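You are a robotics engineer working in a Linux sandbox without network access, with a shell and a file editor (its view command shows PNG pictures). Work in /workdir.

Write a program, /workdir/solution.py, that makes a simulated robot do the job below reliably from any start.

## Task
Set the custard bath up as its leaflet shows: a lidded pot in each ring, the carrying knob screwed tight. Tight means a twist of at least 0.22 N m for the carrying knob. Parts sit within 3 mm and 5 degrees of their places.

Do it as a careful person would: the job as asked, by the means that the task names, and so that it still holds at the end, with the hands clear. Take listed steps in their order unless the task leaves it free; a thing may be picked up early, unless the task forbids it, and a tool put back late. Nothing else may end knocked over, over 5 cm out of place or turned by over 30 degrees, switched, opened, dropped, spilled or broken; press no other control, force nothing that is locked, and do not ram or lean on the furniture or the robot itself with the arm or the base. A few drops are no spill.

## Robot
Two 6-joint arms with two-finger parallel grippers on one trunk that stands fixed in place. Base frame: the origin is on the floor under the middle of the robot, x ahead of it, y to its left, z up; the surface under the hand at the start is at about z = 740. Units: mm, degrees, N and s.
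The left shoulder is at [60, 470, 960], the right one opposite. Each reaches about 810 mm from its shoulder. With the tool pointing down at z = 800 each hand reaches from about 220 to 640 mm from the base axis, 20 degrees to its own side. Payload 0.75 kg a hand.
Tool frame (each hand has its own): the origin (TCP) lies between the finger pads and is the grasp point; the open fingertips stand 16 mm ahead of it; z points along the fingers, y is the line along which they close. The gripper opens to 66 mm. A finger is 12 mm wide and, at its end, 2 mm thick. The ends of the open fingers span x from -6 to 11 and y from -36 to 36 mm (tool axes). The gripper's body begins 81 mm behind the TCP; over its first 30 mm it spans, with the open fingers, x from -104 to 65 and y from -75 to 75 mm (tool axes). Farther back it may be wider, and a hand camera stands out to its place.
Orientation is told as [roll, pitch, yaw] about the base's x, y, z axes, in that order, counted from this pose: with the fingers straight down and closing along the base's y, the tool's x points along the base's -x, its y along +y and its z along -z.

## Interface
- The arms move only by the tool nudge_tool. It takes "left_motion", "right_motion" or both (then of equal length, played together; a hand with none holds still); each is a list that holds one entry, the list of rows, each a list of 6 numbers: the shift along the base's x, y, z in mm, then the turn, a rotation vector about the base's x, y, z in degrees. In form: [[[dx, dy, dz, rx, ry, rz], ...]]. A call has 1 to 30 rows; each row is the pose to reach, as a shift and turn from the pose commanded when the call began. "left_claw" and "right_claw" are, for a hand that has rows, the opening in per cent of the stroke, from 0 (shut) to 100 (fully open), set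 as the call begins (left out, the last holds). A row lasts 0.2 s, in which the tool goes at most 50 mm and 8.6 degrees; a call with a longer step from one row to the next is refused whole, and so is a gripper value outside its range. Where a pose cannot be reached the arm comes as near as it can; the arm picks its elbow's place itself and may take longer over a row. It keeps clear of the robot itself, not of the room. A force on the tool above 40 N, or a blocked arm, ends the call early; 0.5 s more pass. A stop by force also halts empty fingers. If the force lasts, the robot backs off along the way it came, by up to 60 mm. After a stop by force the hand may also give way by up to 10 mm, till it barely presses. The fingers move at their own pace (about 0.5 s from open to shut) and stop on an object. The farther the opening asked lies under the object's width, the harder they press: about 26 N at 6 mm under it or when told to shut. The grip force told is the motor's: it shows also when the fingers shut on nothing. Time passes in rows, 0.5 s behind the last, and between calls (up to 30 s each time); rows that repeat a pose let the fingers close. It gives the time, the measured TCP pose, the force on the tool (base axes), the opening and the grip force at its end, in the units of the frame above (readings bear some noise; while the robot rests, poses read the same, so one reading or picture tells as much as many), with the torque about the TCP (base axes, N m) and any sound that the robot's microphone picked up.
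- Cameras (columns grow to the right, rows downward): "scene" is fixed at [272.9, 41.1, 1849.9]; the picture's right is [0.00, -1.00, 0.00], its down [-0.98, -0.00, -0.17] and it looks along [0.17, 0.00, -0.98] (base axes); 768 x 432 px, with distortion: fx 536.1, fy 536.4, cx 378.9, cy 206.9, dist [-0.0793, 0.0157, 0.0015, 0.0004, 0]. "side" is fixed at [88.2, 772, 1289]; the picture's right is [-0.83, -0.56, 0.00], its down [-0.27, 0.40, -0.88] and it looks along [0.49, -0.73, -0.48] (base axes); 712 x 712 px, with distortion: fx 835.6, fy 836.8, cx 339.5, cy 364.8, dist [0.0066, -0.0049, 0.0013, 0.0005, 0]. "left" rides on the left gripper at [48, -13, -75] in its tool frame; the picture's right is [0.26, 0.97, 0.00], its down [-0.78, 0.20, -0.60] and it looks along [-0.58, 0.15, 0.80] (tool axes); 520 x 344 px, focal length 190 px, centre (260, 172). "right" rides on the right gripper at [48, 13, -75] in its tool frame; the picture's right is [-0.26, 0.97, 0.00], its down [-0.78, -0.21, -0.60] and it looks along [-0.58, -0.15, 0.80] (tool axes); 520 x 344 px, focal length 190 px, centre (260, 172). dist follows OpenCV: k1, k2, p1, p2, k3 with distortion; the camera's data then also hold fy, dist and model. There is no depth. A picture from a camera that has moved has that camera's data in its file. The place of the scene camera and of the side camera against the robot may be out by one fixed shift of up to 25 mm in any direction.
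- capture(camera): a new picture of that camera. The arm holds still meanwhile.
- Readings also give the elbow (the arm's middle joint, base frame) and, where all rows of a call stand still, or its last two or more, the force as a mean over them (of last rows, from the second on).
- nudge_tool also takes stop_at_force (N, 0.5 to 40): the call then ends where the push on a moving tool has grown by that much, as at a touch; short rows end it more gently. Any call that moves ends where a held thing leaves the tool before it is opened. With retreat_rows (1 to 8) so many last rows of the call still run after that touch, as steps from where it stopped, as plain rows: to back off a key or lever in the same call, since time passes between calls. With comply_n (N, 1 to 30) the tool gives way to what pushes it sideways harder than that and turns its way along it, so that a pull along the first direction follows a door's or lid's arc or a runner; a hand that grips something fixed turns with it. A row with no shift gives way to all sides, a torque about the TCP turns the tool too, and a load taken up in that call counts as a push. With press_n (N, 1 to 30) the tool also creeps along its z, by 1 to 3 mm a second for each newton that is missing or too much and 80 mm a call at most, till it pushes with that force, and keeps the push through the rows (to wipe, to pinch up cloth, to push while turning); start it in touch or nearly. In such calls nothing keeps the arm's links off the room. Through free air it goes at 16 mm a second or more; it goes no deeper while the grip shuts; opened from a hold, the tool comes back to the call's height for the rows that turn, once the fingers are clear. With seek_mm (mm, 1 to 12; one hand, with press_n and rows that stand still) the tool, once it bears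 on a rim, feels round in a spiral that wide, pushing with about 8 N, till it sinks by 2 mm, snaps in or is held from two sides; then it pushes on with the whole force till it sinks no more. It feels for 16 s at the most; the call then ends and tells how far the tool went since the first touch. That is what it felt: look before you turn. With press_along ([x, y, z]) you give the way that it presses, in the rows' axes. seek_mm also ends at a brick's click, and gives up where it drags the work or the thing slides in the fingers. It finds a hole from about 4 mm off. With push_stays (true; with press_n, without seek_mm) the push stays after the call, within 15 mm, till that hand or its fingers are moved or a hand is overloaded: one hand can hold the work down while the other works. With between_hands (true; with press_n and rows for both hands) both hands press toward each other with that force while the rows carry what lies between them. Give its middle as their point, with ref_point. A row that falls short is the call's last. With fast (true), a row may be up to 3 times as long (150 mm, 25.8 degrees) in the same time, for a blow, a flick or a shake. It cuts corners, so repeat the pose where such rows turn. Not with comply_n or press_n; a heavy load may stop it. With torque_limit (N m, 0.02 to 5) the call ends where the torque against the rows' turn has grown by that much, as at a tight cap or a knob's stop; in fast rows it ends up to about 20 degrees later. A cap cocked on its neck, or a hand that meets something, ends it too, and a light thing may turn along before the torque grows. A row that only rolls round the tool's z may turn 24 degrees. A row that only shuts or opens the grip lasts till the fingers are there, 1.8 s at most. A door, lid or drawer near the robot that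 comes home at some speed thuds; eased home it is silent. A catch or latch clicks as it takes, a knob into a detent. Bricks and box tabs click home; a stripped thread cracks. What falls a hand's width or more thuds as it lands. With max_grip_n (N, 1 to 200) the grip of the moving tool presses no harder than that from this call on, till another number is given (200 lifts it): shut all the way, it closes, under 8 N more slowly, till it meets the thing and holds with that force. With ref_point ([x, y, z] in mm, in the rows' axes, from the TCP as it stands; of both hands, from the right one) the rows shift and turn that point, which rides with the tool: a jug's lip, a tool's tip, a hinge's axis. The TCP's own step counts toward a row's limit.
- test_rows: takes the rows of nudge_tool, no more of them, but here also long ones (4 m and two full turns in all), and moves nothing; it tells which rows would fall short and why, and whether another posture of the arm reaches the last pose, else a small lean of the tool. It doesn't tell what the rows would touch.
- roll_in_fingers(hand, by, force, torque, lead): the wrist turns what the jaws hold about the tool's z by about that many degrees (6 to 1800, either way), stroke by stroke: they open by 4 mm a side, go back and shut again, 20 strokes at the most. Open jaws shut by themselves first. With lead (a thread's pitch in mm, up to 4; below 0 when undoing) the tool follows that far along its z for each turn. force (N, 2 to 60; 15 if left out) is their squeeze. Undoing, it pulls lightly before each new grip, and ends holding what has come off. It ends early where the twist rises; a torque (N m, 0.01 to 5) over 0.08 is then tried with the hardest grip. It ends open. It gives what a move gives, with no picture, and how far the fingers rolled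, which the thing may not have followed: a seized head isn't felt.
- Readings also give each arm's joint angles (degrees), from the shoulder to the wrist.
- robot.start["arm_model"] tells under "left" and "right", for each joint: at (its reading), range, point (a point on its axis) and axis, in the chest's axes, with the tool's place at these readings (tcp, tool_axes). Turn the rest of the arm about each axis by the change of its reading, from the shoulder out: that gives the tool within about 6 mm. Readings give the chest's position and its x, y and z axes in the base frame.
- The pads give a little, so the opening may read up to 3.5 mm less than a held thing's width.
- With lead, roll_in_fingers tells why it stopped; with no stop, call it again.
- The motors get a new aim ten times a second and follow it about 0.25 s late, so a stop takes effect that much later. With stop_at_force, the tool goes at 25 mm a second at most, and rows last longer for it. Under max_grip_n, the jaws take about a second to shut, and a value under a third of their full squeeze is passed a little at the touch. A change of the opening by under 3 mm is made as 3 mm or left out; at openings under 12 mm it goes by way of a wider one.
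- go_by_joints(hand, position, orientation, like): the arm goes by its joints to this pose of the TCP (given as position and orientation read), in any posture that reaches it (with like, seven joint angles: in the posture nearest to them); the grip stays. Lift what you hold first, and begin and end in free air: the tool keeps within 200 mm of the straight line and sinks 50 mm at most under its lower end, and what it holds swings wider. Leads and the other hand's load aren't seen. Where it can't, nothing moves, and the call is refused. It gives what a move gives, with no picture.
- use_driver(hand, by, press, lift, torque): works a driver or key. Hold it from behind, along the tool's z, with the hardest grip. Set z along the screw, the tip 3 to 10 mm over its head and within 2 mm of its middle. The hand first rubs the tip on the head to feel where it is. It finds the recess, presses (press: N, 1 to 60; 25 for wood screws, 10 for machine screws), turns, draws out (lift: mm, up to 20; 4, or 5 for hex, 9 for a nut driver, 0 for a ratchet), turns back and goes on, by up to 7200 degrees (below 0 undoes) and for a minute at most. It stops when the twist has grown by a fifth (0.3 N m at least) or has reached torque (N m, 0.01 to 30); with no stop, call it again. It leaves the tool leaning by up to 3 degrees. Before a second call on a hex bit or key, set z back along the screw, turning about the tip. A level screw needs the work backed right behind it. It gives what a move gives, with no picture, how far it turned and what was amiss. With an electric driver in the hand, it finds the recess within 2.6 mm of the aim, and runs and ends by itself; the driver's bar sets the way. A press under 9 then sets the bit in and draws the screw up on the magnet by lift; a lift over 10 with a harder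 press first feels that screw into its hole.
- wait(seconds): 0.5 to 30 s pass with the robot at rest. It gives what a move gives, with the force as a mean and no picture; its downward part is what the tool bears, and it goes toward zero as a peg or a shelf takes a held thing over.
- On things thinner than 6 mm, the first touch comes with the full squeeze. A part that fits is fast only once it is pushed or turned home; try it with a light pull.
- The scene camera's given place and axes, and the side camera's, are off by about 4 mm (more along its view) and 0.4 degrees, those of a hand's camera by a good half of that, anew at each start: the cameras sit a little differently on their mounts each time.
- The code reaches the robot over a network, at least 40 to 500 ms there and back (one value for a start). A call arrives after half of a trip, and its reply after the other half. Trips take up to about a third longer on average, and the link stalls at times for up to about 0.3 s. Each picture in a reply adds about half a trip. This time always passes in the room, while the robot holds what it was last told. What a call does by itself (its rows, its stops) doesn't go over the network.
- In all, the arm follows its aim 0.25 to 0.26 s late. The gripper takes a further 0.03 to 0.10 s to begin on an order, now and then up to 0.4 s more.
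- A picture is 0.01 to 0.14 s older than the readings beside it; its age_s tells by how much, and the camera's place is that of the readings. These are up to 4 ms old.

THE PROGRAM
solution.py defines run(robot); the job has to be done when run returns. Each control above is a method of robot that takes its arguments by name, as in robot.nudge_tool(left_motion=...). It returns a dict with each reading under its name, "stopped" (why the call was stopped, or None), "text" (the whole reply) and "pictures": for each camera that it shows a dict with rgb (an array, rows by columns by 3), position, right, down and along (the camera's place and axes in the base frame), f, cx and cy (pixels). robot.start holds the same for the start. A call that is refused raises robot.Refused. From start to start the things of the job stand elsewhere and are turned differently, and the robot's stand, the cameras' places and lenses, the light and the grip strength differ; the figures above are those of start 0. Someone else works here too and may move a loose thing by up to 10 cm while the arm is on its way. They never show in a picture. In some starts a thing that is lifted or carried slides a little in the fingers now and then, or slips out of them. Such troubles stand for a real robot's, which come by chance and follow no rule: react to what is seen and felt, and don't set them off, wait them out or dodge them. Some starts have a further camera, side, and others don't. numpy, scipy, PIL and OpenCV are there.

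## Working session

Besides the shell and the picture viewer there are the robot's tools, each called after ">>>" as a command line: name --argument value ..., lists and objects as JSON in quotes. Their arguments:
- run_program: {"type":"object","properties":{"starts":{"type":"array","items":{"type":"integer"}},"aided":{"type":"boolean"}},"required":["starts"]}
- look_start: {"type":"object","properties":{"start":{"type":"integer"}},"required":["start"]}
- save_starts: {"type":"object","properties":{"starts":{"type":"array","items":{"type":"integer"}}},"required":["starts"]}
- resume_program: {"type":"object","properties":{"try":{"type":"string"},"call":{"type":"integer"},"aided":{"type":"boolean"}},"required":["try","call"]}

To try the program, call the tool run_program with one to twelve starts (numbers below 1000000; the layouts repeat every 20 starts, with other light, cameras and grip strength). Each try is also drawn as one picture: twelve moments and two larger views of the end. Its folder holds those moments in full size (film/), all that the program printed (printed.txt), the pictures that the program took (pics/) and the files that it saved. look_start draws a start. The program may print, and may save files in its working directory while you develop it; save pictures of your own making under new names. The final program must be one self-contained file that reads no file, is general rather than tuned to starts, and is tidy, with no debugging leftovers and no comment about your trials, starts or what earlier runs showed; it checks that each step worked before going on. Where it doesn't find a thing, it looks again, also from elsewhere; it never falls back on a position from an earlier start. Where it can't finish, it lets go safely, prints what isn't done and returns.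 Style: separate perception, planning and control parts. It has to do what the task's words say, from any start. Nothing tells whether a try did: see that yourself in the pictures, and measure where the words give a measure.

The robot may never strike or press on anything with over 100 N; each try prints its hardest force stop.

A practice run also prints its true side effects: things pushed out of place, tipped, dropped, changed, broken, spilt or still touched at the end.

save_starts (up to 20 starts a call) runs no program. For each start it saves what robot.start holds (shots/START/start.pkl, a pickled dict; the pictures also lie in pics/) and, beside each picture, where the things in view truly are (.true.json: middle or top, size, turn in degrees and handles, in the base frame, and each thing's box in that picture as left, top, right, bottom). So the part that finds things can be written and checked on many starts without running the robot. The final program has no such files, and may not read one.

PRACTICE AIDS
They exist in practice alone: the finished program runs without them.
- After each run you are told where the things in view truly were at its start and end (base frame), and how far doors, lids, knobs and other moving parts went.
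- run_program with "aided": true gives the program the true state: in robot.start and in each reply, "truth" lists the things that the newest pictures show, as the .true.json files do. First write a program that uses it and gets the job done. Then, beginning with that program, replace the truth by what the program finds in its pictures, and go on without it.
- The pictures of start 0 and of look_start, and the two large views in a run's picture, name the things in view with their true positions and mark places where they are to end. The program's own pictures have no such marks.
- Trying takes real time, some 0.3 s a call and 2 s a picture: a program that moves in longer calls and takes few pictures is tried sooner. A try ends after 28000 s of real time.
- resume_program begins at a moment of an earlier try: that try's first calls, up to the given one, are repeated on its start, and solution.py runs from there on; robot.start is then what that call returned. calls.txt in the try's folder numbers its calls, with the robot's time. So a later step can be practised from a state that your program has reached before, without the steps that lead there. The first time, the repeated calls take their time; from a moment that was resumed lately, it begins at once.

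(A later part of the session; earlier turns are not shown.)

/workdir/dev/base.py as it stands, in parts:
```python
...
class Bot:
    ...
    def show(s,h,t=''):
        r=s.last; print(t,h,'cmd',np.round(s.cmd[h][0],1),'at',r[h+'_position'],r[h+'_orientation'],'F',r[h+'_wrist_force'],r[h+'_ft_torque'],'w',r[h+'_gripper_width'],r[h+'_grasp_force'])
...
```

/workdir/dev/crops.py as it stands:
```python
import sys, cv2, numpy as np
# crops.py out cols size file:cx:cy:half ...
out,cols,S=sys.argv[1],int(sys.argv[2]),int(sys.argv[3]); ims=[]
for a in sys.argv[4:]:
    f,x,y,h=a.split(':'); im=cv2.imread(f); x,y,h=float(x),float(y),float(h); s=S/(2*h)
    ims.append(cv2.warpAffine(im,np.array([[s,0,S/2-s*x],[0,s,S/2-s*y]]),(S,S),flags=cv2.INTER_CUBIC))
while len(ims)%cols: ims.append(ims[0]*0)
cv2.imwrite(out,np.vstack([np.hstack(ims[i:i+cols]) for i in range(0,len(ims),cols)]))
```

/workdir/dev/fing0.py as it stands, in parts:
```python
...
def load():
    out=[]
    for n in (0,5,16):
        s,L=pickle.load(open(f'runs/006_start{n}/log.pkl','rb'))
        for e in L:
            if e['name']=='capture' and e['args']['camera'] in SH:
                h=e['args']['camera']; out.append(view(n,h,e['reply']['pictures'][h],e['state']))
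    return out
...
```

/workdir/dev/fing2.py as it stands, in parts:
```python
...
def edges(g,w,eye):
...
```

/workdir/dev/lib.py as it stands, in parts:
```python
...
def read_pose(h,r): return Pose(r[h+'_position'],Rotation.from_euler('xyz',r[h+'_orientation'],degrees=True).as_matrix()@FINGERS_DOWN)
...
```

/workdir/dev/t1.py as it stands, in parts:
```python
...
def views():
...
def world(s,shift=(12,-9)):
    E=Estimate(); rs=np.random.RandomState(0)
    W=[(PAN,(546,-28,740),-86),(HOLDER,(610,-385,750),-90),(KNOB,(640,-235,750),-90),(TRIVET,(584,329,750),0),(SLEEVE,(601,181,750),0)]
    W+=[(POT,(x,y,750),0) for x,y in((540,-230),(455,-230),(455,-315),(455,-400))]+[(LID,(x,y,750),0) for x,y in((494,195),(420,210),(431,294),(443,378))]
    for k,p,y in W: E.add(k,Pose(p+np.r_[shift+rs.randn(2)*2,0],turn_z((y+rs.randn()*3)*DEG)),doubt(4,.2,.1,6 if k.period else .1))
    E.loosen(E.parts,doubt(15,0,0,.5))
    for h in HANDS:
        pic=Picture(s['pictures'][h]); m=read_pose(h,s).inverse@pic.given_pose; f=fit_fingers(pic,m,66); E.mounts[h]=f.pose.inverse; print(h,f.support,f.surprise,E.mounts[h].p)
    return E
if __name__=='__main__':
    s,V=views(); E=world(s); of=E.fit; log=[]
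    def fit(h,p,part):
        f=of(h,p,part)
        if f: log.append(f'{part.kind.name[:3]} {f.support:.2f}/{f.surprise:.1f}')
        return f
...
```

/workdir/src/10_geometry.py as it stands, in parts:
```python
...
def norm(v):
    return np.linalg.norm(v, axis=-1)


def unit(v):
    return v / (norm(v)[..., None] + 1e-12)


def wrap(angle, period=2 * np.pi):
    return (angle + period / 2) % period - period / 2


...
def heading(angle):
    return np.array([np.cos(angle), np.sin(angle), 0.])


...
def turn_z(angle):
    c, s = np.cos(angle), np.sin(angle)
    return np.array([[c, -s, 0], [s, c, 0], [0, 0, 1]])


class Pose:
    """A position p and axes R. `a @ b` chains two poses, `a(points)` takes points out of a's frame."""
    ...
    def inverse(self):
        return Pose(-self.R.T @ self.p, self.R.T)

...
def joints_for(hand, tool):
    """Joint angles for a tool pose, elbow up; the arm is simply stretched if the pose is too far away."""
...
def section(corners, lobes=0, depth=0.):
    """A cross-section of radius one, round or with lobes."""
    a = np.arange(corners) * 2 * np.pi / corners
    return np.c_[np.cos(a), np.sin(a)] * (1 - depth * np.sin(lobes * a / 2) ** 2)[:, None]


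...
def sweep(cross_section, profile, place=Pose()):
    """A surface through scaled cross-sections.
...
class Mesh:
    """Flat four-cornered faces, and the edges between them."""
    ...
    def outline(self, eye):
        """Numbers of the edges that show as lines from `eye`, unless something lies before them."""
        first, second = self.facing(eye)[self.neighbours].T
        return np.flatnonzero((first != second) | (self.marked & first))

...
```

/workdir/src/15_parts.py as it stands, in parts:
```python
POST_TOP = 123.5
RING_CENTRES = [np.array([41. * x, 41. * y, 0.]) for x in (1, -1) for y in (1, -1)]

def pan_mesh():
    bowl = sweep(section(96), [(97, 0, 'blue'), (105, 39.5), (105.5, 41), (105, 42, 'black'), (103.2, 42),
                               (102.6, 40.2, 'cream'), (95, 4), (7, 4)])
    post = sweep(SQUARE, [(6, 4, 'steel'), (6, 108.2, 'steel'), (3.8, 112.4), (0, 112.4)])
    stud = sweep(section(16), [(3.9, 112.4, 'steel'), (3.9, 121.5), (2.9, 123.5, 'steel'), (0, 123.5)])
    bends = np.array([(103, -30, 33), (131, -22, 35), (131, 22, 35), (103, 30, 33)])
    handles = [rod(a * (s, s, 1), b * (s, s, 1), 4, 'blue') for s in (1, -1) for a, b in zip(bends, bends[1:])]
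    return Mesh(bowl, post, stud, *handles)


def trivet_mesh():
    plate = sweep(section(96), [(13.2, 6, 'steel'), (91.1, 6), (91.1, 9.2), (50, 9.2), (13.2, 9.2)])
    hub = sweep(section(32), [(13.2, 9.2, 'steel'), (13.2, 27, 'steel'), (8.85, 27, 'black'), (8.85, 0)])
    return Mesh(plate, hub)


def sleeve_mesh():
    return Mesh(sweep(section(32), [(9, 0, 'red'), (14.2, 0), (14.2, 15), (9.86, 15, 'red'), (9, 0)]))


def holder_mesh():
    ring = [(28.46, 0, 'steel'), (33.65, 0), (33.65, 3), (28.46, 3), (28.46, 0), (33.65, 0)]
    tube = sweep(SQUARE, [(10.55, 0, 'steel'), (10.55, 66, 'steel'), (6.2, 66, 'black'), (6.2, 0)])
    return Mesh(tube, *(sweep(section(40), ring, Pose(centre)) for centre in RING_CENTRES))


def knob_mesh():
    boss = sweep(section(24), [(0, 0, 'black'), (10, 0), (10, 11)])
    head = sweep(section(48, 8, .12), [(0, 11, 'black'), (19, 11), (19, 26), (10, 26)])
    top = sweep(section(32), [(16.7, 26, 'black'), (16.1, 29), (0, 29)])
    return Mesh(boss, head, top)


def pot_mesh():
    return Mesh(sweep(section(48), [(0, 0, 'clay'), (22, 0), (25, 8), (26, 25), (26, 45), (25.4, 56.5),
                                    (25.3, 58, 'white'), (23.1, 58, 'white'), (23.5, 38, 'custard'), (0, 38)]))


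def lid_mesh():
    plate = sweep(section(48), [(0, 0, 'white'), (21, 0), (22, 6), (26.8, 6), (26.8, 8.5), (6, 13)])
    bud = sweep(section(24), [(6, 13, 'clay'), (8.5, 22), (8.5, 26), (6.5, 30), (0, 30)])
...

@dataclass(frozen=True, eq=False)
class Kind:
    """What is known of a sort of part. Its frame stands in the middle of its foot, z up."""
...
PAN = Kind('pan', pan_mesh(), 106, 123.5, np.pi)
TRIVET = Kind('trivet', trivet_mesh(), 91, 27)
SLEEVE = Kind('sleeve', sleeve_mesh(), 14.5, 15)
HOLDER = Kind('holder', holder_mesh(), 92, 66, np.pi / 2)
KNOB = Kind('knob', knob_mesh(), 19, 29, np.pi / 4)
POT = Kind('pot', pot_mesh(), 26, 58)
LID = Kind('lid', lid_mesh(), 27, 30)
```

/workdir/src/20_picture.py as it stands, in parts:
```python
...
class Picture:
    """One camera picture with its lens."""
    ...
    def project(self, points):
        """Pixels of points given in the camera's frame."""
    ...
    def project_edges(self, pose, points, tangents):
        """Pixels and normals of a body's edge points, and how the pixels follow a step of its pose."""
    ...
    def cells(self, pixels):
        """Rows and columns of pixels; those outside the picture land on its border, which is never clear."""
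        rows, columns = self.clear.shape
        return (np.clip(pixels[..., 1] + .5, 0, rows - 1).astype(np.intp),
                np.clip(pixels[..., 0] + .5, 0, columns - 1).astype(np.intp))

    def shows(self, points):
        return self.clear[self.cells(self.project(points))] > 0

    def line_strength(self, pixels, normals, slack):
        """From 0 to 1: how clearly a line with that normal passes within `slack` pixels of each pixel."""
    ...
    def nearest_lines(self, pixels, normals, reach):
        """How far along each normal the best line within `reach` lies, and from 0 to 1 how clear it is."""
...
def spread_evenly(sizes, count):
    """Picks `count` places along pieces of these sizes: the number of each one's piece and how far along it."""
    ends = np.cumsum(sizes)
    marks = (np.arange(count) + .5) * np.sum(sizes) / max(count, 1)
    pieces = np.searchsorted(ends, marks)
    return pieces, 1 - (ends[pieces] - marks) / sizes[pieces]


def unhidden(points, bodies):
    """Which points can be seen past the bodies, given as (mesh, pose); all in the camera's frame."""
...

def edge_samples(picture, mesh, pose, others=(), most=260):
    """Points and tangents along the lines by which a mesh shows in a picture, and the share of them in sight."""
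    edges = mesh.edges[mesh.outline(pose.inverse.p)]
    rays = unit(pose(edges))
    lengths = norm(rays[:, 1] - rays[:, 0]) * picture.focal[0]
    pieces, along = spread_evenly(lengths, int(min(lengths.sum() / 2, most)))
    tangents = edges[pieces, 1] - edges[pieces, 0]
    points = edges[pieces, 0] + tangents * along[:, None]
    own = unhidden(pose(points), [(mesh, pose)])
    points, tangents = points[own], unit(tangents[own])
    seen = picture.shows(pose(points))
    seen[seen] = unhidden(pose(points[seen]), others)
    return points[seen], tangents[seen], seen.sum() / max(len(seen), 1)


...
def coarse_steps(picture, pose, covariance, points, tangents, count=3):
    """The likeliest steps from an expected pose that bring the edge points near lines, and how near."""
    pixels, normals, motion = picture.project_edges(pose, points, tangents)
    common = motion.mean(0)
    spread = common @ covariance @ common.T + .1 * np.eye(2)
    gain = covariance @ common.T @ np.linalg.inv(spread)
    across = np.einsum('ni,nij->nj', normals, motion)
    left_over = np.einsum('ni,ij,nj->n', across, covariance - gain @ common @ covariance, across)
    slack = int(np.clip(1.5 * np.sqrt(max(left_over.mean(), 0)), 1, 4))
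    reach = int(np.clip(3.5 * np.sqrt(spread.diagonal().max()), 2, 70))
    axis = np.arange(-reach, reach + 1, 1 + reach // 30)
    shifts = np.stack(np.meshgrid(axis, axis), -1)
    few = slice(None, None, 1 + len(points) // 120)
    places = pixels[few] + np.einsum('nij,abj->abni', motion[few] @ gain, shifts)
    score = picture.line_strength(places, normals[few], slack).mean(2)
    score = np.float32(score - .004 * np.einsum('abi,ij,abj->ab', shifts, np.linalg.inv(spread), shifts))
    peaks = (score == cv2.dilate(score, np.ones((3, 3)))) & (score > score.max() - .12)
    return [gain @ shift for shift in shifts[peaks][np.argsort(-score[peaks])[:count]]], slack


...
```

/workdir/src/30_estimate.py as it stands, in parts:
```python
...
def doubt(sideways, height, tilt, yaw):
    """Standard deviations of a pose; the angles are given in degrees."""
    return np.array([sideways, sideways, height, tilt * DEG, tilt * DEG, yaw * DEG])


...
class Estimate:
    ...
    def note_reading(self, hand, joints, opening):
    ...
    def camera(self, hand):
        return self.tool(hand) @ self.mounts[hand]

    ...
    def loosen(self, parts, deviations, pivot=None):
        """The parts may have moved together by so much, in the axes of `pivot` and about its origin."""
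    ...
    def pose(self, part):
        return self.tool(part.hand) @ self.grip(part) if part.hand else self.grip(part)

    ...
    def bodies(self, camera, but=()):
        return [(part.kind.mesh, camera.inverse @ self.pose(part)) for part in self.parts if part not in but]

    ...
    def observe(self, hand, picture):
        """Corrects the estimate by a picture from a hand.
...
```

```bash
cd /workdir
cat > dev/dims.py <<'E'
from t1 import *
import re
T={PAN:'''Mesh(sweep(section(96), [(~97, 0, 'blue'), (~105.3, ~40.5), (~104.8, 42, 'black'), (~103.2, 42),(~102.6, ~40.2, 'cream'), (95, 4), (7, 4)]),
 sweep(SQUARE, [(6, 4, 'steel'), (6, ~108.2, 'steel'), (~3.8, ~112.4), (0, 112.4)]),
 sweep(section(16), [(a:=~3.9, 112.4, 'steel'), (a, ~121.5), (~2.9, 123.5, 'steel'), (0, 123.5)]),
 *handles(~30,~33,~131,~22,~35,~4))''',
KNOB:'''Mesh(sweep(section(24), [(0, 0, 'black'), (~10, 0), (~10, 11)]),
 sweep(section(48, 8, ~12/100), [(0, b:=~11, 'black'), (a:=~19, b), (a, c:=~26), (10, c)]),
 sweep(section(32), [(~16.7, c, 'black'), (~16.1, 29), (0, 29)]))''',
POT:'''Mesh(sweep(section(48), [(0, 0, 'clay'), (~22, 0), (~25, 8), (~26, 18),(~26, 32), (~26, 46), (~25.4, 55),(~25.3, 58, 'white'), (~23.1, 58, 'white'), (23.5, 38, 'custard'), (0, 38)]))''',
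LID:'''Mesh(sweep(section(48), [(0, 0, 'white'), (21, 0), (22, b:=~6), (a:=~26.8, b), (a, ~8.5), (c:=~6, d:=~13,'clay'),(~7.5,19),(~8.5, 23), (~8.5, ~27), (~6.5, 30), (0, 30)]))''',
TRIVET:'''Mesh(sweep(section(96), [(13.2, b:=~6, 'steel'), (a:=~91.1, b), (a, c:=~9.2), (13.2, c)]),sweep(section(32), [(d:=~13.2, c, 'steel'), (d,~26),(~13, 27, 'steel'), (~8.85, 27, 'black'), (8.85, 0)]))''',
SLEEVE:'''Mesh(sweep(section(32), [(9, 0, 'red'), (~14,0),(a:=~14.2, 1), (a, 14),(~14,15), (~9.86, 15, 'red'), (~9, 0)]))''',
HOLDER:'''Mesh(sweep(SQUARE, [(~10.55, 0, 'steel'), (~10.55, 66, 'steel'), (~6.2, 66, 'black'), (6.2, 0)]),*rings(~28.46,~33.65,~0,~3,~41))'''}
T[POT]=T[POT].replace("(23.5, 38, 'custard'), (0, 38)","(~23.5, e:=~40, 'custard'), (0, e)")
def handles(y0,z0,x,y,z,r):
    B=np.array([(103,-y0,z0),(x,-y,z),(x,y,z),(103,y0,z0)]); return [rod(a*(s,s,1),b*(s,s,1),r,'blue') for s in(1,-1) for a,b in zip(B,B[1:])]
def rings(a,b,z0,z,c): return [sweep(section(40),[(a,z0,'steel'),(b,z0),(b,z),(a,z),(a,z0),(b,z0)],Pose(p*c/41)) for p in RING_CENTRES]
RX=r'~([\d.]+)'
def text(k,x): it=iter(x); return re.sub(RX,lambda m:'%.4f'%next(it),T[k])
def mesh(k,x): return eval(text(k,x),globals(),{})
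def fitkind(k,x,x0,obs,reach):
    m=mesh(k,x); dE=np.stack([(mesh(k,x+e*.01).edges-m.edges)/.01 for e in np.eye(len(x))],-1)
    H=np.eye(len(x))*.5; b=.5*(x0-x)*.2; good=[]
    for pic,rel,oth in obs:
        ids=m.outline(rel.inverse.p); ed=m.edges[ids]; r=unit(rel(ed)); ln=norm(r[:,1]-r[:,0])*190
        pc,al=spread_evenly(ln,int(ln.sum()/2)); Tn=ed[pc,1]-ed[pc,0]; P=ed[pc,0]+Tn*al[:,None]
        ok=pic.shows(rel(P)); ok[ok]=unhidden(rel(P[ok]),oth+[(m,rel)])
        if ok.sum()<15: continue
        P,Tn,al,pc=P[ok],Tn[ok],al[ok],ids[pc[ok]]; dP=dE[pc,0]*(1-al)[:,None,None]+dE[pc,1]*al[:,None,None]
        u,n,mo=pic.project_edges(rel,P,Tn); off,c=pic.nearest_lines(u,n,reach); A=np.einsum('ni,nij->nj',n,mo); B=np.einsum('ni,nij->nj',A[:,:3]@rel.R,dP)
        w=c/(1+(off/(reach/2.5))**2)**2/.36; Ha=A.T@(A*w[:,None])+np.diag(doubt(.3,.3,.2,.5)**-2); C=A.T@(B*w[:,None])
        H+=B.T@(B*w[:,None])-C.T@np.linalg.solve(Ha,C); b+=B.T@(w*off)-C.T@np.linalg.solve(Ha,A.T@(w*off)); good+=list((abs(off)<.6)*(c>.3))
    return x+np.linalg.solve(H,b),np.mean(good)
if __name__=='__main__':
    X0={k:np.array([float(v) for v in re.findall(RX,T[k])]) for k in T}; X=dict(X0); s,V=views(); E=world(s)
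    for reach in(6,5,4,3,3,2,2):
        for k in T: object.__setattr__(k,'mesh',mesh(k,X[k]))
        obs={k:[] for k in T}
        for p in E.parts: E.loosen([p],doubt(1,0,0,5 if p.kind.period else 0))
        for n,h,p,st in V:
            E.note_reading(h,joints_for(h,read_pose(h,st)),66); pic=Picture(p); f=E.observe(h,pic); cam=E.camera(h)
            for q in f: obs[q.kind].append((pic,cam.inverse@E.pose(q),E.bodies(cam,[q])))
        g=[]
        for k in T:
            for _ in range(2): X[k],sc=fitkind(k,X[k],X0[k],obs[k],reach)
            g.append(sc)
        print(reach,np.array(g))
    for k in T: print(re.sub(r'(\.\d\d)\d\d',r'\1',text(k,X[k])))
E
time python dev/dims.py
```

```text
left 0.975 2.769303384754233 [ 45.93 -14.56 -70.84]
right 0.9813573201497395 1.4976665985337771 [ 45.98  13.16 -73.52]
6 [0.67 0.55 0.78 0.92 0.75 0.93 0.65]
5 [0.69 0.89 0.8  0.95 0.81 0.93 0.73]
4 [0.73 0.93 0.86 0.95 0.86 0.94 0.77]
3 [0.71 0.96 0.88 0.95 0.88 0.96 0.83]
3 [0.76 0.95 0.89 0.95 0.88 0.97 0.84]
2 [0.75 0.96 0.9  0.96 0.89 0.98 0.87]
2 [0.77 0.98 0.9  0.96 0.9  0.98 0.87]
Mesh(sweep(section(96), [(98.41, 0, 'blue'), (102.49, 22.18), (103.37, 42, 'black'), (103.46, 42),(102.79, 39.30, 'cream'), (95, 4), (7, 4)]),
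 sweep(SQUARE, [(6, 4, 'steel'), (6, 107.90, 'steel'), (4.27, 112.27), (0, 112.4)]),
 sweep(section(16), [(a:=3.89, 112.4, 'steel'), (a, 121.72), (2.97, 123.5, 'steel'), (0, 123.5)]),
 *handles(28.45,32.85,127.72,21.19,35.57,3.93))
Mesh(sweep(section(24), [(0, 0, 'black'), (9.93, 0), (10.85, 11)]),
 sweep(section(48, 8, -8.84/100), [(0, b:=14.98, 'black'), (a:=17.20, b), (a, c:=26.18), (10, c)]),
 sweep(section(32), [(17.65, c, 'black'), (16.12, 29), (0, 29)]))
Mesh(sweep(section(48), [(0, 0, 'clay'), (20.64, 0), (25.30, 8), (26.06, 18),(25.64, 32), (25.68, 46), (23.42, 55),(25.25, 58, 'white'), (23.18, 58, 'white'), (22.46, e:=47.12, 'custard'), (0, e)]))
Mesh(sweep(section(48), [(0, 0, 'white'), (21, 0), (22, b:=7.00), (a:=26.60, b), (a, 8.38), (c:=6.10, d:=15.18,'clay'),(7.23,19),(7.79, 23), (8.31, 27.77), (6.48, 30), (0, 30)]))
Mesh(sweep(section(96), [(13.2, b:=9.11, 'steel'), (a:=90.96, b), (a, c:=9.59), (13.2, c)]),sweep(section(32), [(d:=13.49, c, 'steel'), (d,26.00),(13.53, 27, 'steel'), (8.88, 27, 'black'), (8.85, 0)]))
Mesh(sweep(section(32), [(9, 0, 'red'), (14.33,0),(a:=14.41, 1), (a, 14),(13.92,15), (9.96, 15, 'red'), (8.99, 0)]))
Mesh(sweep(SQUARE, [(10.49, 0, 'steel'), (10.49, 66, 'steel'), (6.20, 66, 'black'), (6.2, 0)]),*rings(28.43,33.67,2.75,3.09,40.86))
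real	0m28.037s
user	0m31.252s
sys	0m1.183s
```

```bash
cd /workdir; P=runs/004_start0/pics; Q=runs/003_start0/pics; python dev/crops.py dev/a.png 4 450 $P/306_right.png:50:190:60 $P/301_right.png:110:190:60 $P/294_right.png:290:85:30 $P/276_right.png:130:55:35 $Q/094_right.png:260:130:70 $Q/041_left.png:260:130:60 $Q/028_left.png:260:130:40 $Q/014_left.png:260:130:40
```

```text
(no output)
```

View /workdir/dev/a.png

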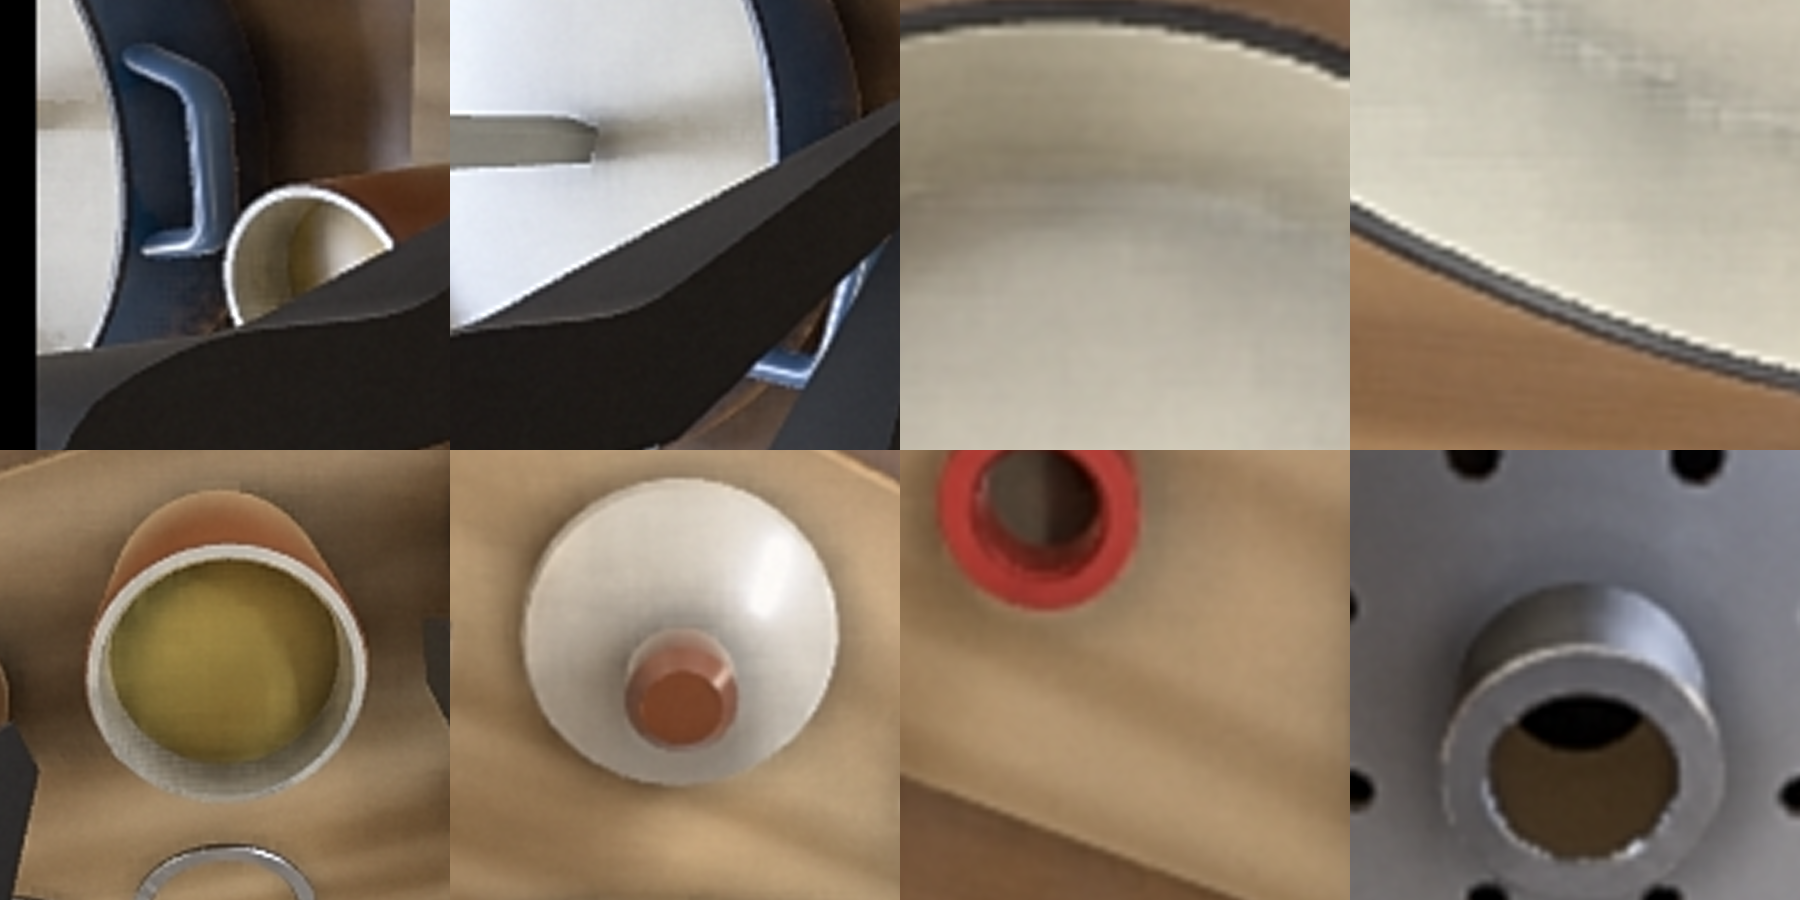

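```bash
cd /workdir; python - <<'E'
import re
s=open('dev/dims.py').read()
a=s.index('T={PAN'); b=s.index('def handles')
s=s[:a]+'''T={PAN:"""Mesh(sweep(section(96), [(~95, 0, 'blue'),(~100,6), (~105.3, ~40.5,'black'), (104.4, 42), (~102.6, ~40.2, 'cream'), (96, 8),(90,4), (7, 4)]),
 sweep(SQUARE, [(6, 4, 'steel'), (6, ~108, 'steel'), (~4.2, ~112.3), (0, 112.3)]),
 sweep(section(16), [(a:=~3.9, 112.3, 'steel'), (a, ~121.7), (~2.9, 123.5, 'steel'), (0, 123.5)]),
 *handles(~28.5,~33,~129,~21.2,~35.5,~4))""",
KNOB:"""Mesh(sweep(section(24), [(0, 0, 'black'), (~10, 0), (~11, 15)]),
 sweep(section(48, 8, ~10/100), [(0, b:=~15, 'black'), (a:=~19, b), (a, c:=~26), (10, c)]),
 sweep(section(32), [(17, c, 'black'), (~16.1, 29), (0, 29)]))""",
POT:"""Mesh(sweep(section(48), [(0, 0, 'clay'), (~21, 0), (~25.2, 8), (~26, 18),(~25.7, 46), (~25.3, 58, 'white'), (a:=~23.1, 58, 'white'), (a, e:=~46, 'custard'), (0, e)]))""",
LID:"""Mesh(sweep(section(48), [(0, 0, 'white'), (21, 0), (22, b:=~7), (a:=~26.7, b), (a, ~8.5), (c:=~6, d:=~15,'clay'), (~8.3, ~27.7), (~6.5, 30), (0, 30)]))""",
TRIVET:"""Mesh(sweep(section(96), [(13.2, 9, 'steel'), (a:=~91.1, 9), (a, c:=~9.6), (13.2, c)]),sweep(section(32), [(d:=~13.5, c, 'steel'), (d, 27, 'steel'), (e:=~8.85, 27, 'black'), (e, ~12),(14,0)]))""",
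SLEEVE:"""Mesh(sweep(section(32), [(9, 0, 'red'), (a:=~14.4, 0), (a, 14),(~14,15), (~9.9, 15, 'red'), (~8.8, ~6),(11,0)]))""",
HOLDER:"""Mesh(sweep(SQUARE, [(a:=~10.55, 0, 'steel'), (a, 66, 'steel'), (~6.2, 66, 'black'), (6.2, 0)]),*rings(~28.46,~33.65,2.5,~3,~41))"""}
'''+s[b:]
s=s.replace("(6,5,4,3,3,2,2)","(3,2,2,2,2,2)")
open('dev/dims.py','w').write(s)
s=open('dev/t1.py').read().replace("(640,-235,750),-90","(640,-235,750),-67.5"); open('dev/t1.py','w').write(s)
E
python dev/dims.py | tail -12
```

```text
Mesh(sweep(section(96), [(99.10, 0, 'blue'),(99.73,6), (105.75, 39.78,'black'), (104.4, 42), (102.45, 39.74, 'cream'), (96, 8),(90,4), (7, 4)]),
 sweep(SQUARE, [(6, 4, 'steel'), (6, 107.86, 'steel'), (4.24, 112.25), (0, 112.3)]),
 sweep(section(16), [(a:=3.91, 112.3, 'steel'), (a, 121.73), (2.98, 123.5, 'steel'), (0, 123.5)]),
 *handles(28.32,33.14,127.69,21.14,36.05,4.21))
Mesh(sweep(section(24), [(0, 0, 'black'), (9.82, 0), (11.08, 15)]),
 sweep(section(48, 8, 9.49/100), [(0, b:=15.03, 'black'), (a:=18.75, b), (a, c:=26.32), (10, c)]),
 sweep(section(32), [(17, c, 'black'), (16.25, 29), (0, 29)]))
Mesh(sweep(section(48), [(0, 0, 'clay'), (21.00, 0), (25.37, 8), (26.04, 18),(25.52, 46), (25.22, 58, 'white'), (a:=23.13, 58, 'white'), (a, e:=45.90, 'custard'), (0, e)]))
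Mesh(sweep(section(48), [(0, 0, 'white'), (21, 0), (22, b:=7.31), (a:=26.59, b), (a, 8.60), (c:=6.72, d:=16.75,'clay'), (8.32, 28.02), (6.66, 30), (0, 30)]))
Mesh(sweep(section(96), [(13.2, 9, 'steel'), (a:=90.92, 9), (a, c:=9.66), (13.2, c)]),sweep(section(32), [(d:=13.52, c, 'steel'), (d, 27, 'steel'), (e:=8.87, 27, 'black'), (e, 2.65),(14,0)]))
Mesh(sweep(section(32), [(9, 0, 'red'), (a:=14.38, 0), (a, 14),(13.82,15), (9.96, 15, 'red'), (8.89, 1.81),(11,0)]))
Mesh(sweep(SQUARE, [(a:=10.50, 0, 'steel'), (a, 66, 'steel'), (6.21, 66, 'black'), (6.2, 0)]),*rings(28.50,33.71,2.5,2.97,40.93))
```

```bash
cd /workdir; python - <<'E'
s=open('src/15_parts.py').read()
a=s.index('def pan_mesh'); b=s.index('@dataclass')
s=s[:a]+'''def pan_mesh():
    bowl = sweep(section(96), [(99, 0, 'blue'), (105.7, 39.8, 'black'), (104.4, 42), (102.5, 39.8, 'cream'),
                               (96, 8), (90, 4), (7, 4)])
    post = sweep(SQUARE, [(6, 4, 'steel'), (6, 107.9, 'steel'), (4.2, 112.3), (0, 112.3)])
    stud = sweep(section(16), [(3.9, 112.3, 'steel'), (3.9, 121.7), (3, POST_TOP, 'steel'), (0, POST_TOP)])
    bends = np.array([(103, -28.3, 33.1), (127.7, -21.1, 36), (127.7, 21.1, 36), (103, 28.3, 33.1)])
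    handles = [rod(a * (s, s, 1), b * (s, s, 1), 4.2, 'blue') for s in (1, -1) for a, b in zip(bends, bends[1:])]
    return Mesh(bowl, post, stud, *handles)


def trivet_mesh():
    plate = sweep(section(96), [(13.5, 9, 'steel'), (91, 9), (91, 9.7), (13.5, 9.7)])
    hub = sweep(section(32), [(13.5, 9.7, 'steel'), (13.5, 27, 'steel'), (8.87, 27, 'black'), (8.87, 2.7), (14, 0)])
    return Mesh(plate, hub)


def sleeve_mesh():
    return Mesh(sweep(section(32), [(11, 0, 'red'), (14.4, 0), (14.4, 14), (13.8, 15), (9.96, 15, 'red'),
                                    (8.9, 1.8), (11, 0)]))


def holder_mesh():
    ring = [(28.5, 2.5, 'steel'), (33.7, 2.5), (33.7, 3), (28.5, 3), (28.5, 2.5), (33.7, 2.5)]
    tube = sweep(SQUARE, [(10.5, 3, 'steel'), (10.5, 66, 'steel'), (6.2, 66, 'black'), (6.2, 0)])
    return Mesh(tube, *(sweep(section(40), ring, Pose(centre)) for centre in RING_CENTRES))


def knob_mesh():
    boss = sweep(section(24), [(0, 0, 'black'), (9.8, 0), (11, 15)])
    head = sweep(section(48, 8, .095), [(0, 15, 'black'), (18.75, 15), (18.75, 26.3), (10, 26.3)])
    top = sweep(section(32), [(17, 26.3, 'black'), (16.25, 29), (0, 29)])
    return Mesh(boss, head, top)


def pot_mesh():
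    return Mesh(sweep(section(48), [(0, 0, 'clay'), (21, 0), (25.35, 8), (26, 18), (25.25, 58, 'white'),
                                    (23.15, 58, 'white'), (23.15, 46, 'custard'), (0, 46)]))


def lid_mesh():
    return Mesh(sweep(section(48), [(0, 0, 'white'), (21, 0), (22, 7.3), (26.6, 7.3), (26.6, 8.6),
                                    (6.7, 16.7, 'clay'), (8.3, 28), (6.7, 30), (0, 30)]))


'''+s[b:]
open('src/15_parts.py','w').write(s)
s=open('src/20_picture.py').read()
s=s.replace('''@dataclass
class Fit:''','''def face_samples(mesh, pose, count=90):
    """Points on the faces that a mesh turns to the camera, and their materials."""
    rays = pose.inverse.p - mesh.centres
    faces, _ = spread_evenly(np.maximum((unit(rays) * mesh.areas).sum(1), 0) / norm(rays) ** 2, count)
    along = (.15 + .7 * (np.arange(count) * .618 % 1))[:, None]
    points = mesh.faces[faces, :2].mean(1) * (1 - along) + mesh.faces[faces, 2:].mean(1) * along
    seen = unhidden(pose(points), [(mesh, pose)])
    return points[seen], mesh.materials[faces[seen]]


@dataclass
class Fit:''')
open('src/20_picture.py','w').write(s)
E
cat >> dev/lib.py <<'E'
NAMES={'water bath pan':PAN,'perforated steel trivet':TRIVET,'spacer sleeve':SLEEVE,'four-ring pot holder':HOLDER,'carrying knob':KNOB,'custard pot':POT,'pot lid':LID}
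E
cat > dev/col.py <<'E'
from t1 import *
import json,collections
C=collections.defaultdict(list)
def feat(c): l=np.log(c+6); return np.stack([l.mean(-1),l[...,0]-l[...,1],l[...,1]-l[...,2]],-1)
def wood(pic):
    f=feat(pic.rgb[::4,::4]).reshape(-1,3); m=(f[:,1]>.12)&(f[:,1]<.6)&(f[:,2]>.2)&(f[:,2]<.7); return np.median(f[m],0)
def add(tag,pic,k,rel,w):
    P,M=face_samples(k.mesh,rel); ok=pic.shows(rel(P)); c=feat(pic.rgb[pic.cells(pic.project(rel(P)))])-[w[0],0,0]
    for m in set(M):
        if (ok&(M==m)).sum()>2: C[tag,k.name,m]+=list(c[ok&(M==m)])
    P=np.array([heading(a)*(k.radius+12) for a in np.arange(12)*.52]); P=P[pic.shows(rel(P))&unhidden(rel(P),[(k.mesh,rel)])]
    C[tag,'ground','table' if k is PAN else 'board']+=list(feat(pic.rgb[pic.cells(pic.project(rel(P)))])-[w[0],0,0])
s,V=views(); E=world(s); W=[]
for n,h,p,st in V:
    E.note_reading(h,joints_for(h,read_pose(h,st)),66); pic=Picture(p); f=E.observe(h,pic); w=wood(pic)
    for q in f: add('hand',pic,q.kind,E.camera(h).inverse@E.pose(q),w)
for n in range(20):
    d=pickle.load(open(f'shots/{n}/start.pkl','rb')); pic=Picture(d['pictures']['scene']); w=wood(pic); W.append(w)
    TH=[t for t in json.load(open(f'shots/{n}/pics/000_scene.true.json'))['things'] if t['name'] in NAMES]; cam=pic.given_pose
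    du=np.median([np.reshape(t['box'],(2,2)).mean(0)-pic.project(cam.inverse(t['centre'])) for t in TH],0); pic.centre=pic.centre+du
    for t in TH: add('scene',pic,NAMES[t['name']],cam.inverse@Pose(t['centre'][:2]+t['foot_top_z'][:1],turn_z(t['yaw']*DEG)),w)
print(np.mean(W,0),np.std(W,0))
for k in sorted(C): print(k,len(C[k]),*np.percentile(C[k],[15,50,85],axis=0).T)
E
python dev/col.py
```

```text
left 0.975 2.769303384754233 [ 45.93 -14.56 -70.84]
right 0.9813573201497395 1.4976665985337771 [ 45.98  13.16 -73.52]Traceback (most recent call last):
  File "/workdir/dev/col.py", line 20, in <module>
    du=np.median([np.reshape(t['box'],(2,2)).mean(0)-pic.project(cam.inverse(t['centre'])) for t in TH],0); pic.centre=pic.centre+du
                             ~^^^^^^^
KeyError: 'box'
```

```bash
cd /workdir; sed -i "s/if t\['name'\] in NAMES\]; cam/if t['name'] in NAMES and 'box' in t]; cam/" dev/col.py; python dev/col.py | sed 's/np.str_//'
```

```text
left 0.975 2.769303384754233 [ 45.93 -14.56 -70.84]
right 0.9813573201497395 1.4976665985337771 [ 45.98  13.16 -73.52]
[4.49 0.28 0.34] [0.07 0.03 0.03]
('hand', 'ground', 'board') 930 [-0.14  0.11  0.31] [0.16 0.19 0.25] [0.23 0.28 0.34]
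('hand', 'ground', 'table') 81 [-0.63 -0.32 -0.03] [0.22 0.27 0.3 ] [0.23 0.3  0.35]
('hand', 'holder', ('black')) 27 [-0.96 -0.74 -0.58] [0.16 0.18 0.2 ] [0.19 0.26 0.34]
('hand', 'holder', ('steel')) 1313 [-0.07  0.14  0.4 ] [0.03 0.06 0.12] [0.03 0.07 0.15]
('hand', 'knob', ('black')) 624 [-1.   -0.69 -0.58] [-0.02  0.    0.14] [-0.07 -0.04  0.18]
('hand', 'lid', ('clay')) 148 [-0.31 -0.09  0.3 ] [0.26 0.39 0.47] [0.06 0.22 0.34]
('hand', 'lid', ('white')) 1045 [0.33 0.51 0.65] [0.03 0.05 0.08] [0.04 0.07 0.1 ]
('hand', 'pan', ('black')) 47 [-0.62 -0.46 -0.19] [-0.    0.06  0.14] [-0.08  0.07  0.16]
('hand', 'pan', ('blue')) 185 [-0.82 -0.46 -0.04] [-0.25 -0.09  0.1 ] [-0.3  -0.18 -0.04]
('hand', 'pan', ('cream')) 1236 [0.22 0.47 0.59] [0.02 0.04 0.08] [0.07 0.09 0.16]
('hand', 'pan', ('steel')) 85 [0.07 0.21 0.32] [0.02 0.04 0.07] [0.07 0.09 0.12]
('hand', 'pot', ('clay')) 1010 [-0.6  -0.35 -0.17] [0.34 0.45 0.51] [0.37 0.44 0.51]
('hand', 'pot', ('custard')) 1272 [-0.06  0.16  0.26] [0.15 0.17 0.19] [0.52 0.6  0.64]
('hand', 'pot', ('white')) 604 [-0.08  0.3   0.63] [0.04 0.07 0.11] [0.08 0.12 0.26]
('hand', 'sleeve', ('red')) 478 [-0.83 -0.27 -0.11] [0.78 0.94 0.99] [0.14 0.19 0.29]
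('hand', 'trivet', ('steel')) 1227 [0.03 0.42 0.62] [-0.02  0.01  0.03] [-0.06 -0.02  0.01]
('scene', 'ground', 'board') 2632 [-0.21  0.14  0.35] [0.13 0.19 0.26] [0.18 0.27 0.35]
('scene', 'ground', 'table') 194 [-0.62 -0.36 -0.13] [0.07 0.27 0.33] [0.04 0.29 0.38]
('scene', 'holder', ('black')) 4 [-0.56 -0.32  0.01] [0.13 0.16 0.17] [0.15 0.18 0.24]
('scene', 'holder', ('steel')) 1566 [-0.61  0.1   0.25] [0.08 0.13 0.19] [0.07 0.16 0.26]
('scene', 'knob', ('black')) 1047 [-0.79 -0.7  -0.6 ] [0.02 0.08 0.19] [-0.02  0.05  0.21]
('scene', 'lid', ('clay')) 731 [-0.12  0.03  0.33] [0.12 0.33 0.44] [0.06 0.18 0.29]
('scene', 'lid', ('white')) 6191 [0.24 0.54 0.75] [0.   0.05 0.11] [-0.01  0.05  0.12]
('scene', 'pan', ('black')) 99 [-0.7  -0.45 -0.05] [0.04 0.16 0.27] [0.04 0.16 0.32]
('scene', 'pan', ('blue')) 87 [-0.49 -0.22 -0.02] [-0.2  -0.02  0.17] [-0.26 -0.13  0.1 ]
('scene', 'pan', ('cream')) 1556 [-0.07  0.44  0.55] [0.02 0.06 0.11] [0.04 0.1  0.16]
('scene', 'pot', ('clay')) 2064 [-0.61 -0.36 -0.05] [0.19 0.42 0.53] [0.22 0.41 0.54]
('scene', 'pot', ('custard')) 3630 [-0.3   0.01  0.15] [0.14 0.21 0.25] [0.27 0.59 0.68]
('scene', 'pot', ('white')) 1245 [-0.55  0.07  0.33] [0.08 0.15 0.23] [0.08 0.23 0.39]
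('scene', 'sleeve', ('red')) 1798 [-0.62 -0.2  -0.  ] [0.49 0.74 0.92] [0.12 0.2  0.32]
('scene', 'trivet', ('steel')) 1783 [0.13 0.34 0.49] [-0.03  0.02  0.05] [-0.08 -0.04  0.01]
```

```bash
cd /workdir; cat > src/25_search.py <<'E'
# A colour is told by its brightness against the wood, red over green and green over blue, all as logarithms.
# Each material has a usual colour and a spread about it.
COLOURS = {
    'steel': ((.3, .04, .04), (.45, .08, .11)), 'black': ((-.8, .04, .02), (.3, .12, .15)),
    'white': ((.5, .07, .08), (.3, .08, .11)), 'cream': ((.45, .05, .1), (.25, .07, .09)),
    'clay': ((-.2, .42, .35), (.35, .12, .16)), 'custard': ((.1, .19, .61), (.3, .09, .13)),
    'red': ((-.25, .88, .2), (.45, .22, .16)), 'blue': ((-.3, -.12, -.2), (.45, .18, .15))}


def log_colours(rgb):
    logs = np.log(rgb + 6)
    colours = np.stack([logs.mean(2), logs[..., 0] - logs[..., 1], logs[..., 1] - logs[..., 2]], -1)
    wood = (abs(colours[..., 1] - .3) < .17) & (abs(colours[..., 2] - .36) < .16)
    colours[..., 0] -= np.median(colours[..., 0][wood] if wood.mean() > .02 else colours[..., 0])
    return colours


@dataclass
class Sighting:
    pose: Pose
    score: float


class Searcher:
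    """Looks through one picture for upright parts, by their lines and colours."""

    def __init__(self, picture, camera):
        self.picture, self.camera = picture, camera
        colours = log_colours(picture.rgb)
        self.likeness = {material: np.where(picture.clear, (1 + norm((colours - usual) / spread) ** 4 / 30) ** -1, .3)
                         for material, (usual, spread) in COLOURS.items()}

    def scores(self, kind, pose, shifts):
        """From 0 to 1: how well the picture shows such a part at the pose, moved by each of the level shifts."""
        seen = self.camera.inverse @ pose
        moves = shifts @ self.camera.R[:2]
        if seen.p[2] < 25:
            return np.zeros(len(shifts))

        def spots(points, tangents):
            pixels, normals, motion = self.picture.project_edges(seen, points, tangents)
            return pixels + np.einsum('nij,sj->sni', motion[..., :3], moves, optimize=True), normals

        lines = self.picture.line_strength(*spots(*outline_samples(self.picture, kind.mesh, seen, 100)), 1)
        points, materials = face_samples(kind.mesh, seen, 60)
        rows, columns = self.picture.cells(spots(points, points)[0])
        groups = {material: materials == material for material in set(materials)}
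        colour = np.average([self.likeness[m][rows[:, g], columns[:, g]].mean(1) for m, g in groups.items()],
                            axis=0, weights=[np.sqrt(g.sum()) for g in groups.values()])
        return (lines.sum(1) / max(lines.shape[1], 1)) ** .6 * colour ** .4

    def _best_in_tile(self, kind, middle, size, yaws):
        step = 1.4 * norm(middle - self.camera.p) / self.picture.focal[0]
        axis = np.linspace(-size / 2, size / 2, max(int(size / step) + 1, 5))
        shifts = np.stack(np.meshgrid(axis, axis), -1).reshape(-1, 2)
        scores = np.array([self.scores(kind, Pose(middle, turn_z(yaw)), shifts) for yaw in yaws])
        yaw, shift = np.unravel_index(scores.argmax(), scores.shape)
        return Sighting(Pose(middle + np.r_[shifts[shift], 0], turn_z(yaws[yaw])), scores.max())

    def find(self, kind, middle, half_size):
        """Sightings of a kind of part on a level rectangle, the best first."""
        size = min(.2 * norm(middle - self.camera.p), 2 * kind.radius + 10)
        xs, ys = (size * np.arange(-round(half / size), round(half / size) + 1) for half in half_size)
        yaws = np.arange(0, kind.period, 10 * DEG) if kind is HOLDER else [0.]
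        rough = [self._best_in_tile(kind, middle + (x, y, 0), size, yaws) for x in xs for y in ys]
        yaws = np.arange(0, kind.period + 1e-6, 4 * DEG)
        fine = [self._best_in_tile(kind, sighting.pose.p, min(size / 5, 8), yaws)
                for sighting in sorted(rough, key=lambda s: -s.score)[:4 if kind.period else 16]]
        kept = []
        for sighting in sorted(fine, key=lambda s: -s.score):
            if all(norm(sighting.pose.p - other.pose.p) > 1.5 * kind.radius for other in kept):
                kept.append(sighting)
        return kept
E
python - <<'E'
s=open('/workdir/src/20_picture.py').read()
a=s.index('def edge_samples'); b=s.index('def face_samples')
s=s[:a]+'''def outline_samples(picture, mesh, pose, most):
    """Points and tangents along the lines by which a mesh on its own would show."""
    edges = mesh.edges[mesh.outline(pose.inverse.p)]
    rays = unit(pose(edges))
    lengths = norm(rays[:, 1] - rays[:, 0]) * picture.focal[0]
    pieces, along = spread_evenly(lengths, int(min(lengths.sum() / 2, most)))
    tangents = edges[pieces, 1] - edges[pieces, 0]
    points = edges[pieces, 0] + tangents * along[:, None]
    seen = unhidden(pose(points), [(mesh, pose)])
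    return points[seen], unit(tangents[seen])


def edge_samples(picture, mesh, pose, others):
    """Those of the outline's samples that the picture shows past the other bodies, and their share of all."""
    points, tangents = outline_samples(picture, mesh, pose, 320)
    seen = picture.shows(pose(points))
    seen[seen] = unhidden(pose(points[seen]), others)
    return points[seen], tangents[seen], seen.sum() / max(len(seen), 1)


'''+s[b:]
open('/workdir/src/20_picture.py','w').write(s)
E
cat > dev/t2.py <<'E'
from lib import *
import json,time
def test(tag,p,TH):
    t0=time.time(); pic=Picture(p); S=Searcher(pic,pic.given_pose); out=[]
    for k,c in((PAN,1),(TRIVET,1),(SLEEVE,1),(HOLDER,1),(KNOB,1),(POT,4),(LID,4)):
        F=S.find(k,np.array([480,0,740. if k is PAN else 750]),(230,540)); T=[t for t in TH if NAMES.get(t['name']) is k]
        hit=[any(norm(f.pose.p[:2]-t['centre'][:2])<38 for t in T) for f in F]
        o=k.name[:3]+' '+' '.join(f'{f.score*100:.0f}' for f,h in zip(F,hit) if h)+'/'+''.join([f'{f.score*100:.0f}' for f,h in zip(F,hit) if not h][:1])
        if k.period and T: o+=f' y{wrap(F[0].pose.yaw-T[0]["yaw"]*DEG,k.period)/DEG:.0f}'
        out.append(o)
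    print(tag,f'{time.time()-t0:.1f}s',' | '.join(out))
if __name__=='__main__':
    for n in range(20):
        d=pickle.load(open(f'shots/{n}/start.pkl','rb')); test(n,d['pictures']['scene'],json.load(open(f'shots/{n}/pics/000_scene.true.json'))['things'])
E
python dev/t2.py
```

```text
0 4.0s pan 74/51 y-2 | tri 86/66 | sle 88/45 | hol 52/54 y-42 | kno 90/72 y20 | pot 83 77 59/60 | lid 93 92 92 83/63
1 4.3s pan 80/52 y-1 | tri 88/69 | sle 83/46 | hol /56 y-7 | kno 89/64 y19 | pot 81 69/62 | lid 92 91 91 90/67
2 4.2s pan 71/50 y1 | tri 85/62 | sle 82/45 | hol /56 y-8 | kno 91/69 y-11 | pot 84 79 71 70/58 | lid 91 90 89 78/63
3 4.1s pan 76/45 y-2 | tri 86/71 | sle 83/43 | hol 60/55 y1 | kno 92/69 y21 | pot 81 80 79 45/58 | lid 89 88 87 86/60
4 3.3s pan 62/48 y-2 | tri 74/59 | sle 87 39/54 | hol 63/50 y3 | kno 90/81 y-22 | pot 80 80 79 79/62 | lid 94 92 92 91/69
5 4.0s pan 62/42 y-1 | tri 81/56 | sle 81/45 | hol 59/57 y-3 | kno 92/65 y-18 | pot 81 78 76 71/56 | lid 89 88 86 85/54
6 3.0s pan 83/45 y1 | tri 91/70 | sle 88/54 | hol 76/59 y0 | kno 89/62 y-17 | pot 82 78 74 72/66 | lid 93 92 92 91/58
7 4.2s pan 76/48 y-2 | tri 85/66 | sle 78/46 | hol 52/52 y13 | kno 90/63 y21 | pot 79 76 76 76/64 | lid 92 92 91 77/59
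8 3.5s pan 68/50 y2 | tri 83/56 | sle 85/53 | hol /52 y44 | kno 86/61 y20 | pot 75 71 49/66 | lid 92 91 91 89/63
9 4.1s pan 86/47 y-1 | tri 81/72 | sle 83/41 | hol 61/56 y0 | kno 93/65 y20 | pot 83 73 66/55 | lid 84 82 52 45/59
10 3.1s pan 80/51 y-2 | tri 93/70 | sle 82/51 | hol 54/70 y40 | kno 93/76 y20 | pot 88 85 84 84/63 | lid 88 84 78/66
11 3.7s pan 70/50 y0 | tri 86/60 | sle 87/44 | hol 58/56 y0 | kno 93/73 y-21 | pot 83 80 58/60 | lid 93 92 91 90/62
12 3.2s pan 72/48 y1 | tri 80/73 | sle 81/42 | hol /57 y-4 | kno 89/63 y18 | pot 79 75 69 51/57 | lid 89 87 84/64
13 4.2s pan 82/46 y-2 | tri 84/64 | sle 85/50 | hol 66/56 y-2 | kno 92/77 y-19 | pot 84 83 83 79/58 | lid 93 92 91 91/61
14 2.9s pan 81/50 y0 | tri 79/74 | sle 89/51 | hol /55 y-14 | kno 91/69 y-13 | pot 75 73/62 | lid 93 92 92 91/64
15 3.8s pan 73/48 y0 | tri 79/58 | sle 86/56 | hol 55/50 y0 | kno 90/70 y20 | pot 76 75 73 60/64 | lid 93 92 92 89/64
16 3.1s pan 79/49 y0 | tri 82/72 | sle 88/56 | hol 69/59 y-1 | kno 93/86 y21 | pot 84 82 76 75/62 | lid 91 91 90 90/67
17 4.5s pan 78/52 y-1 | tri 90/62 | sle 86/46 | hol 59/54 y2 | kno 92/69 y22 | pot 82 79 78/61 | lid 93 93 93 92/65
18 4.0s pan 78/53 y2 | tri 89/75 | sle 86/48 | hol 64/60 y2 | kno 92/61 y18 | pot 85/61 | lid 90 89 89 88/66
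19 3.4s pan 79/45 y-1 | tri 90/76 | sle 90/54 | hol 77/62 y2 | kno 90/73 y10 | pot 82 82 76 62/65 | lid 93 92 92 89/70
```

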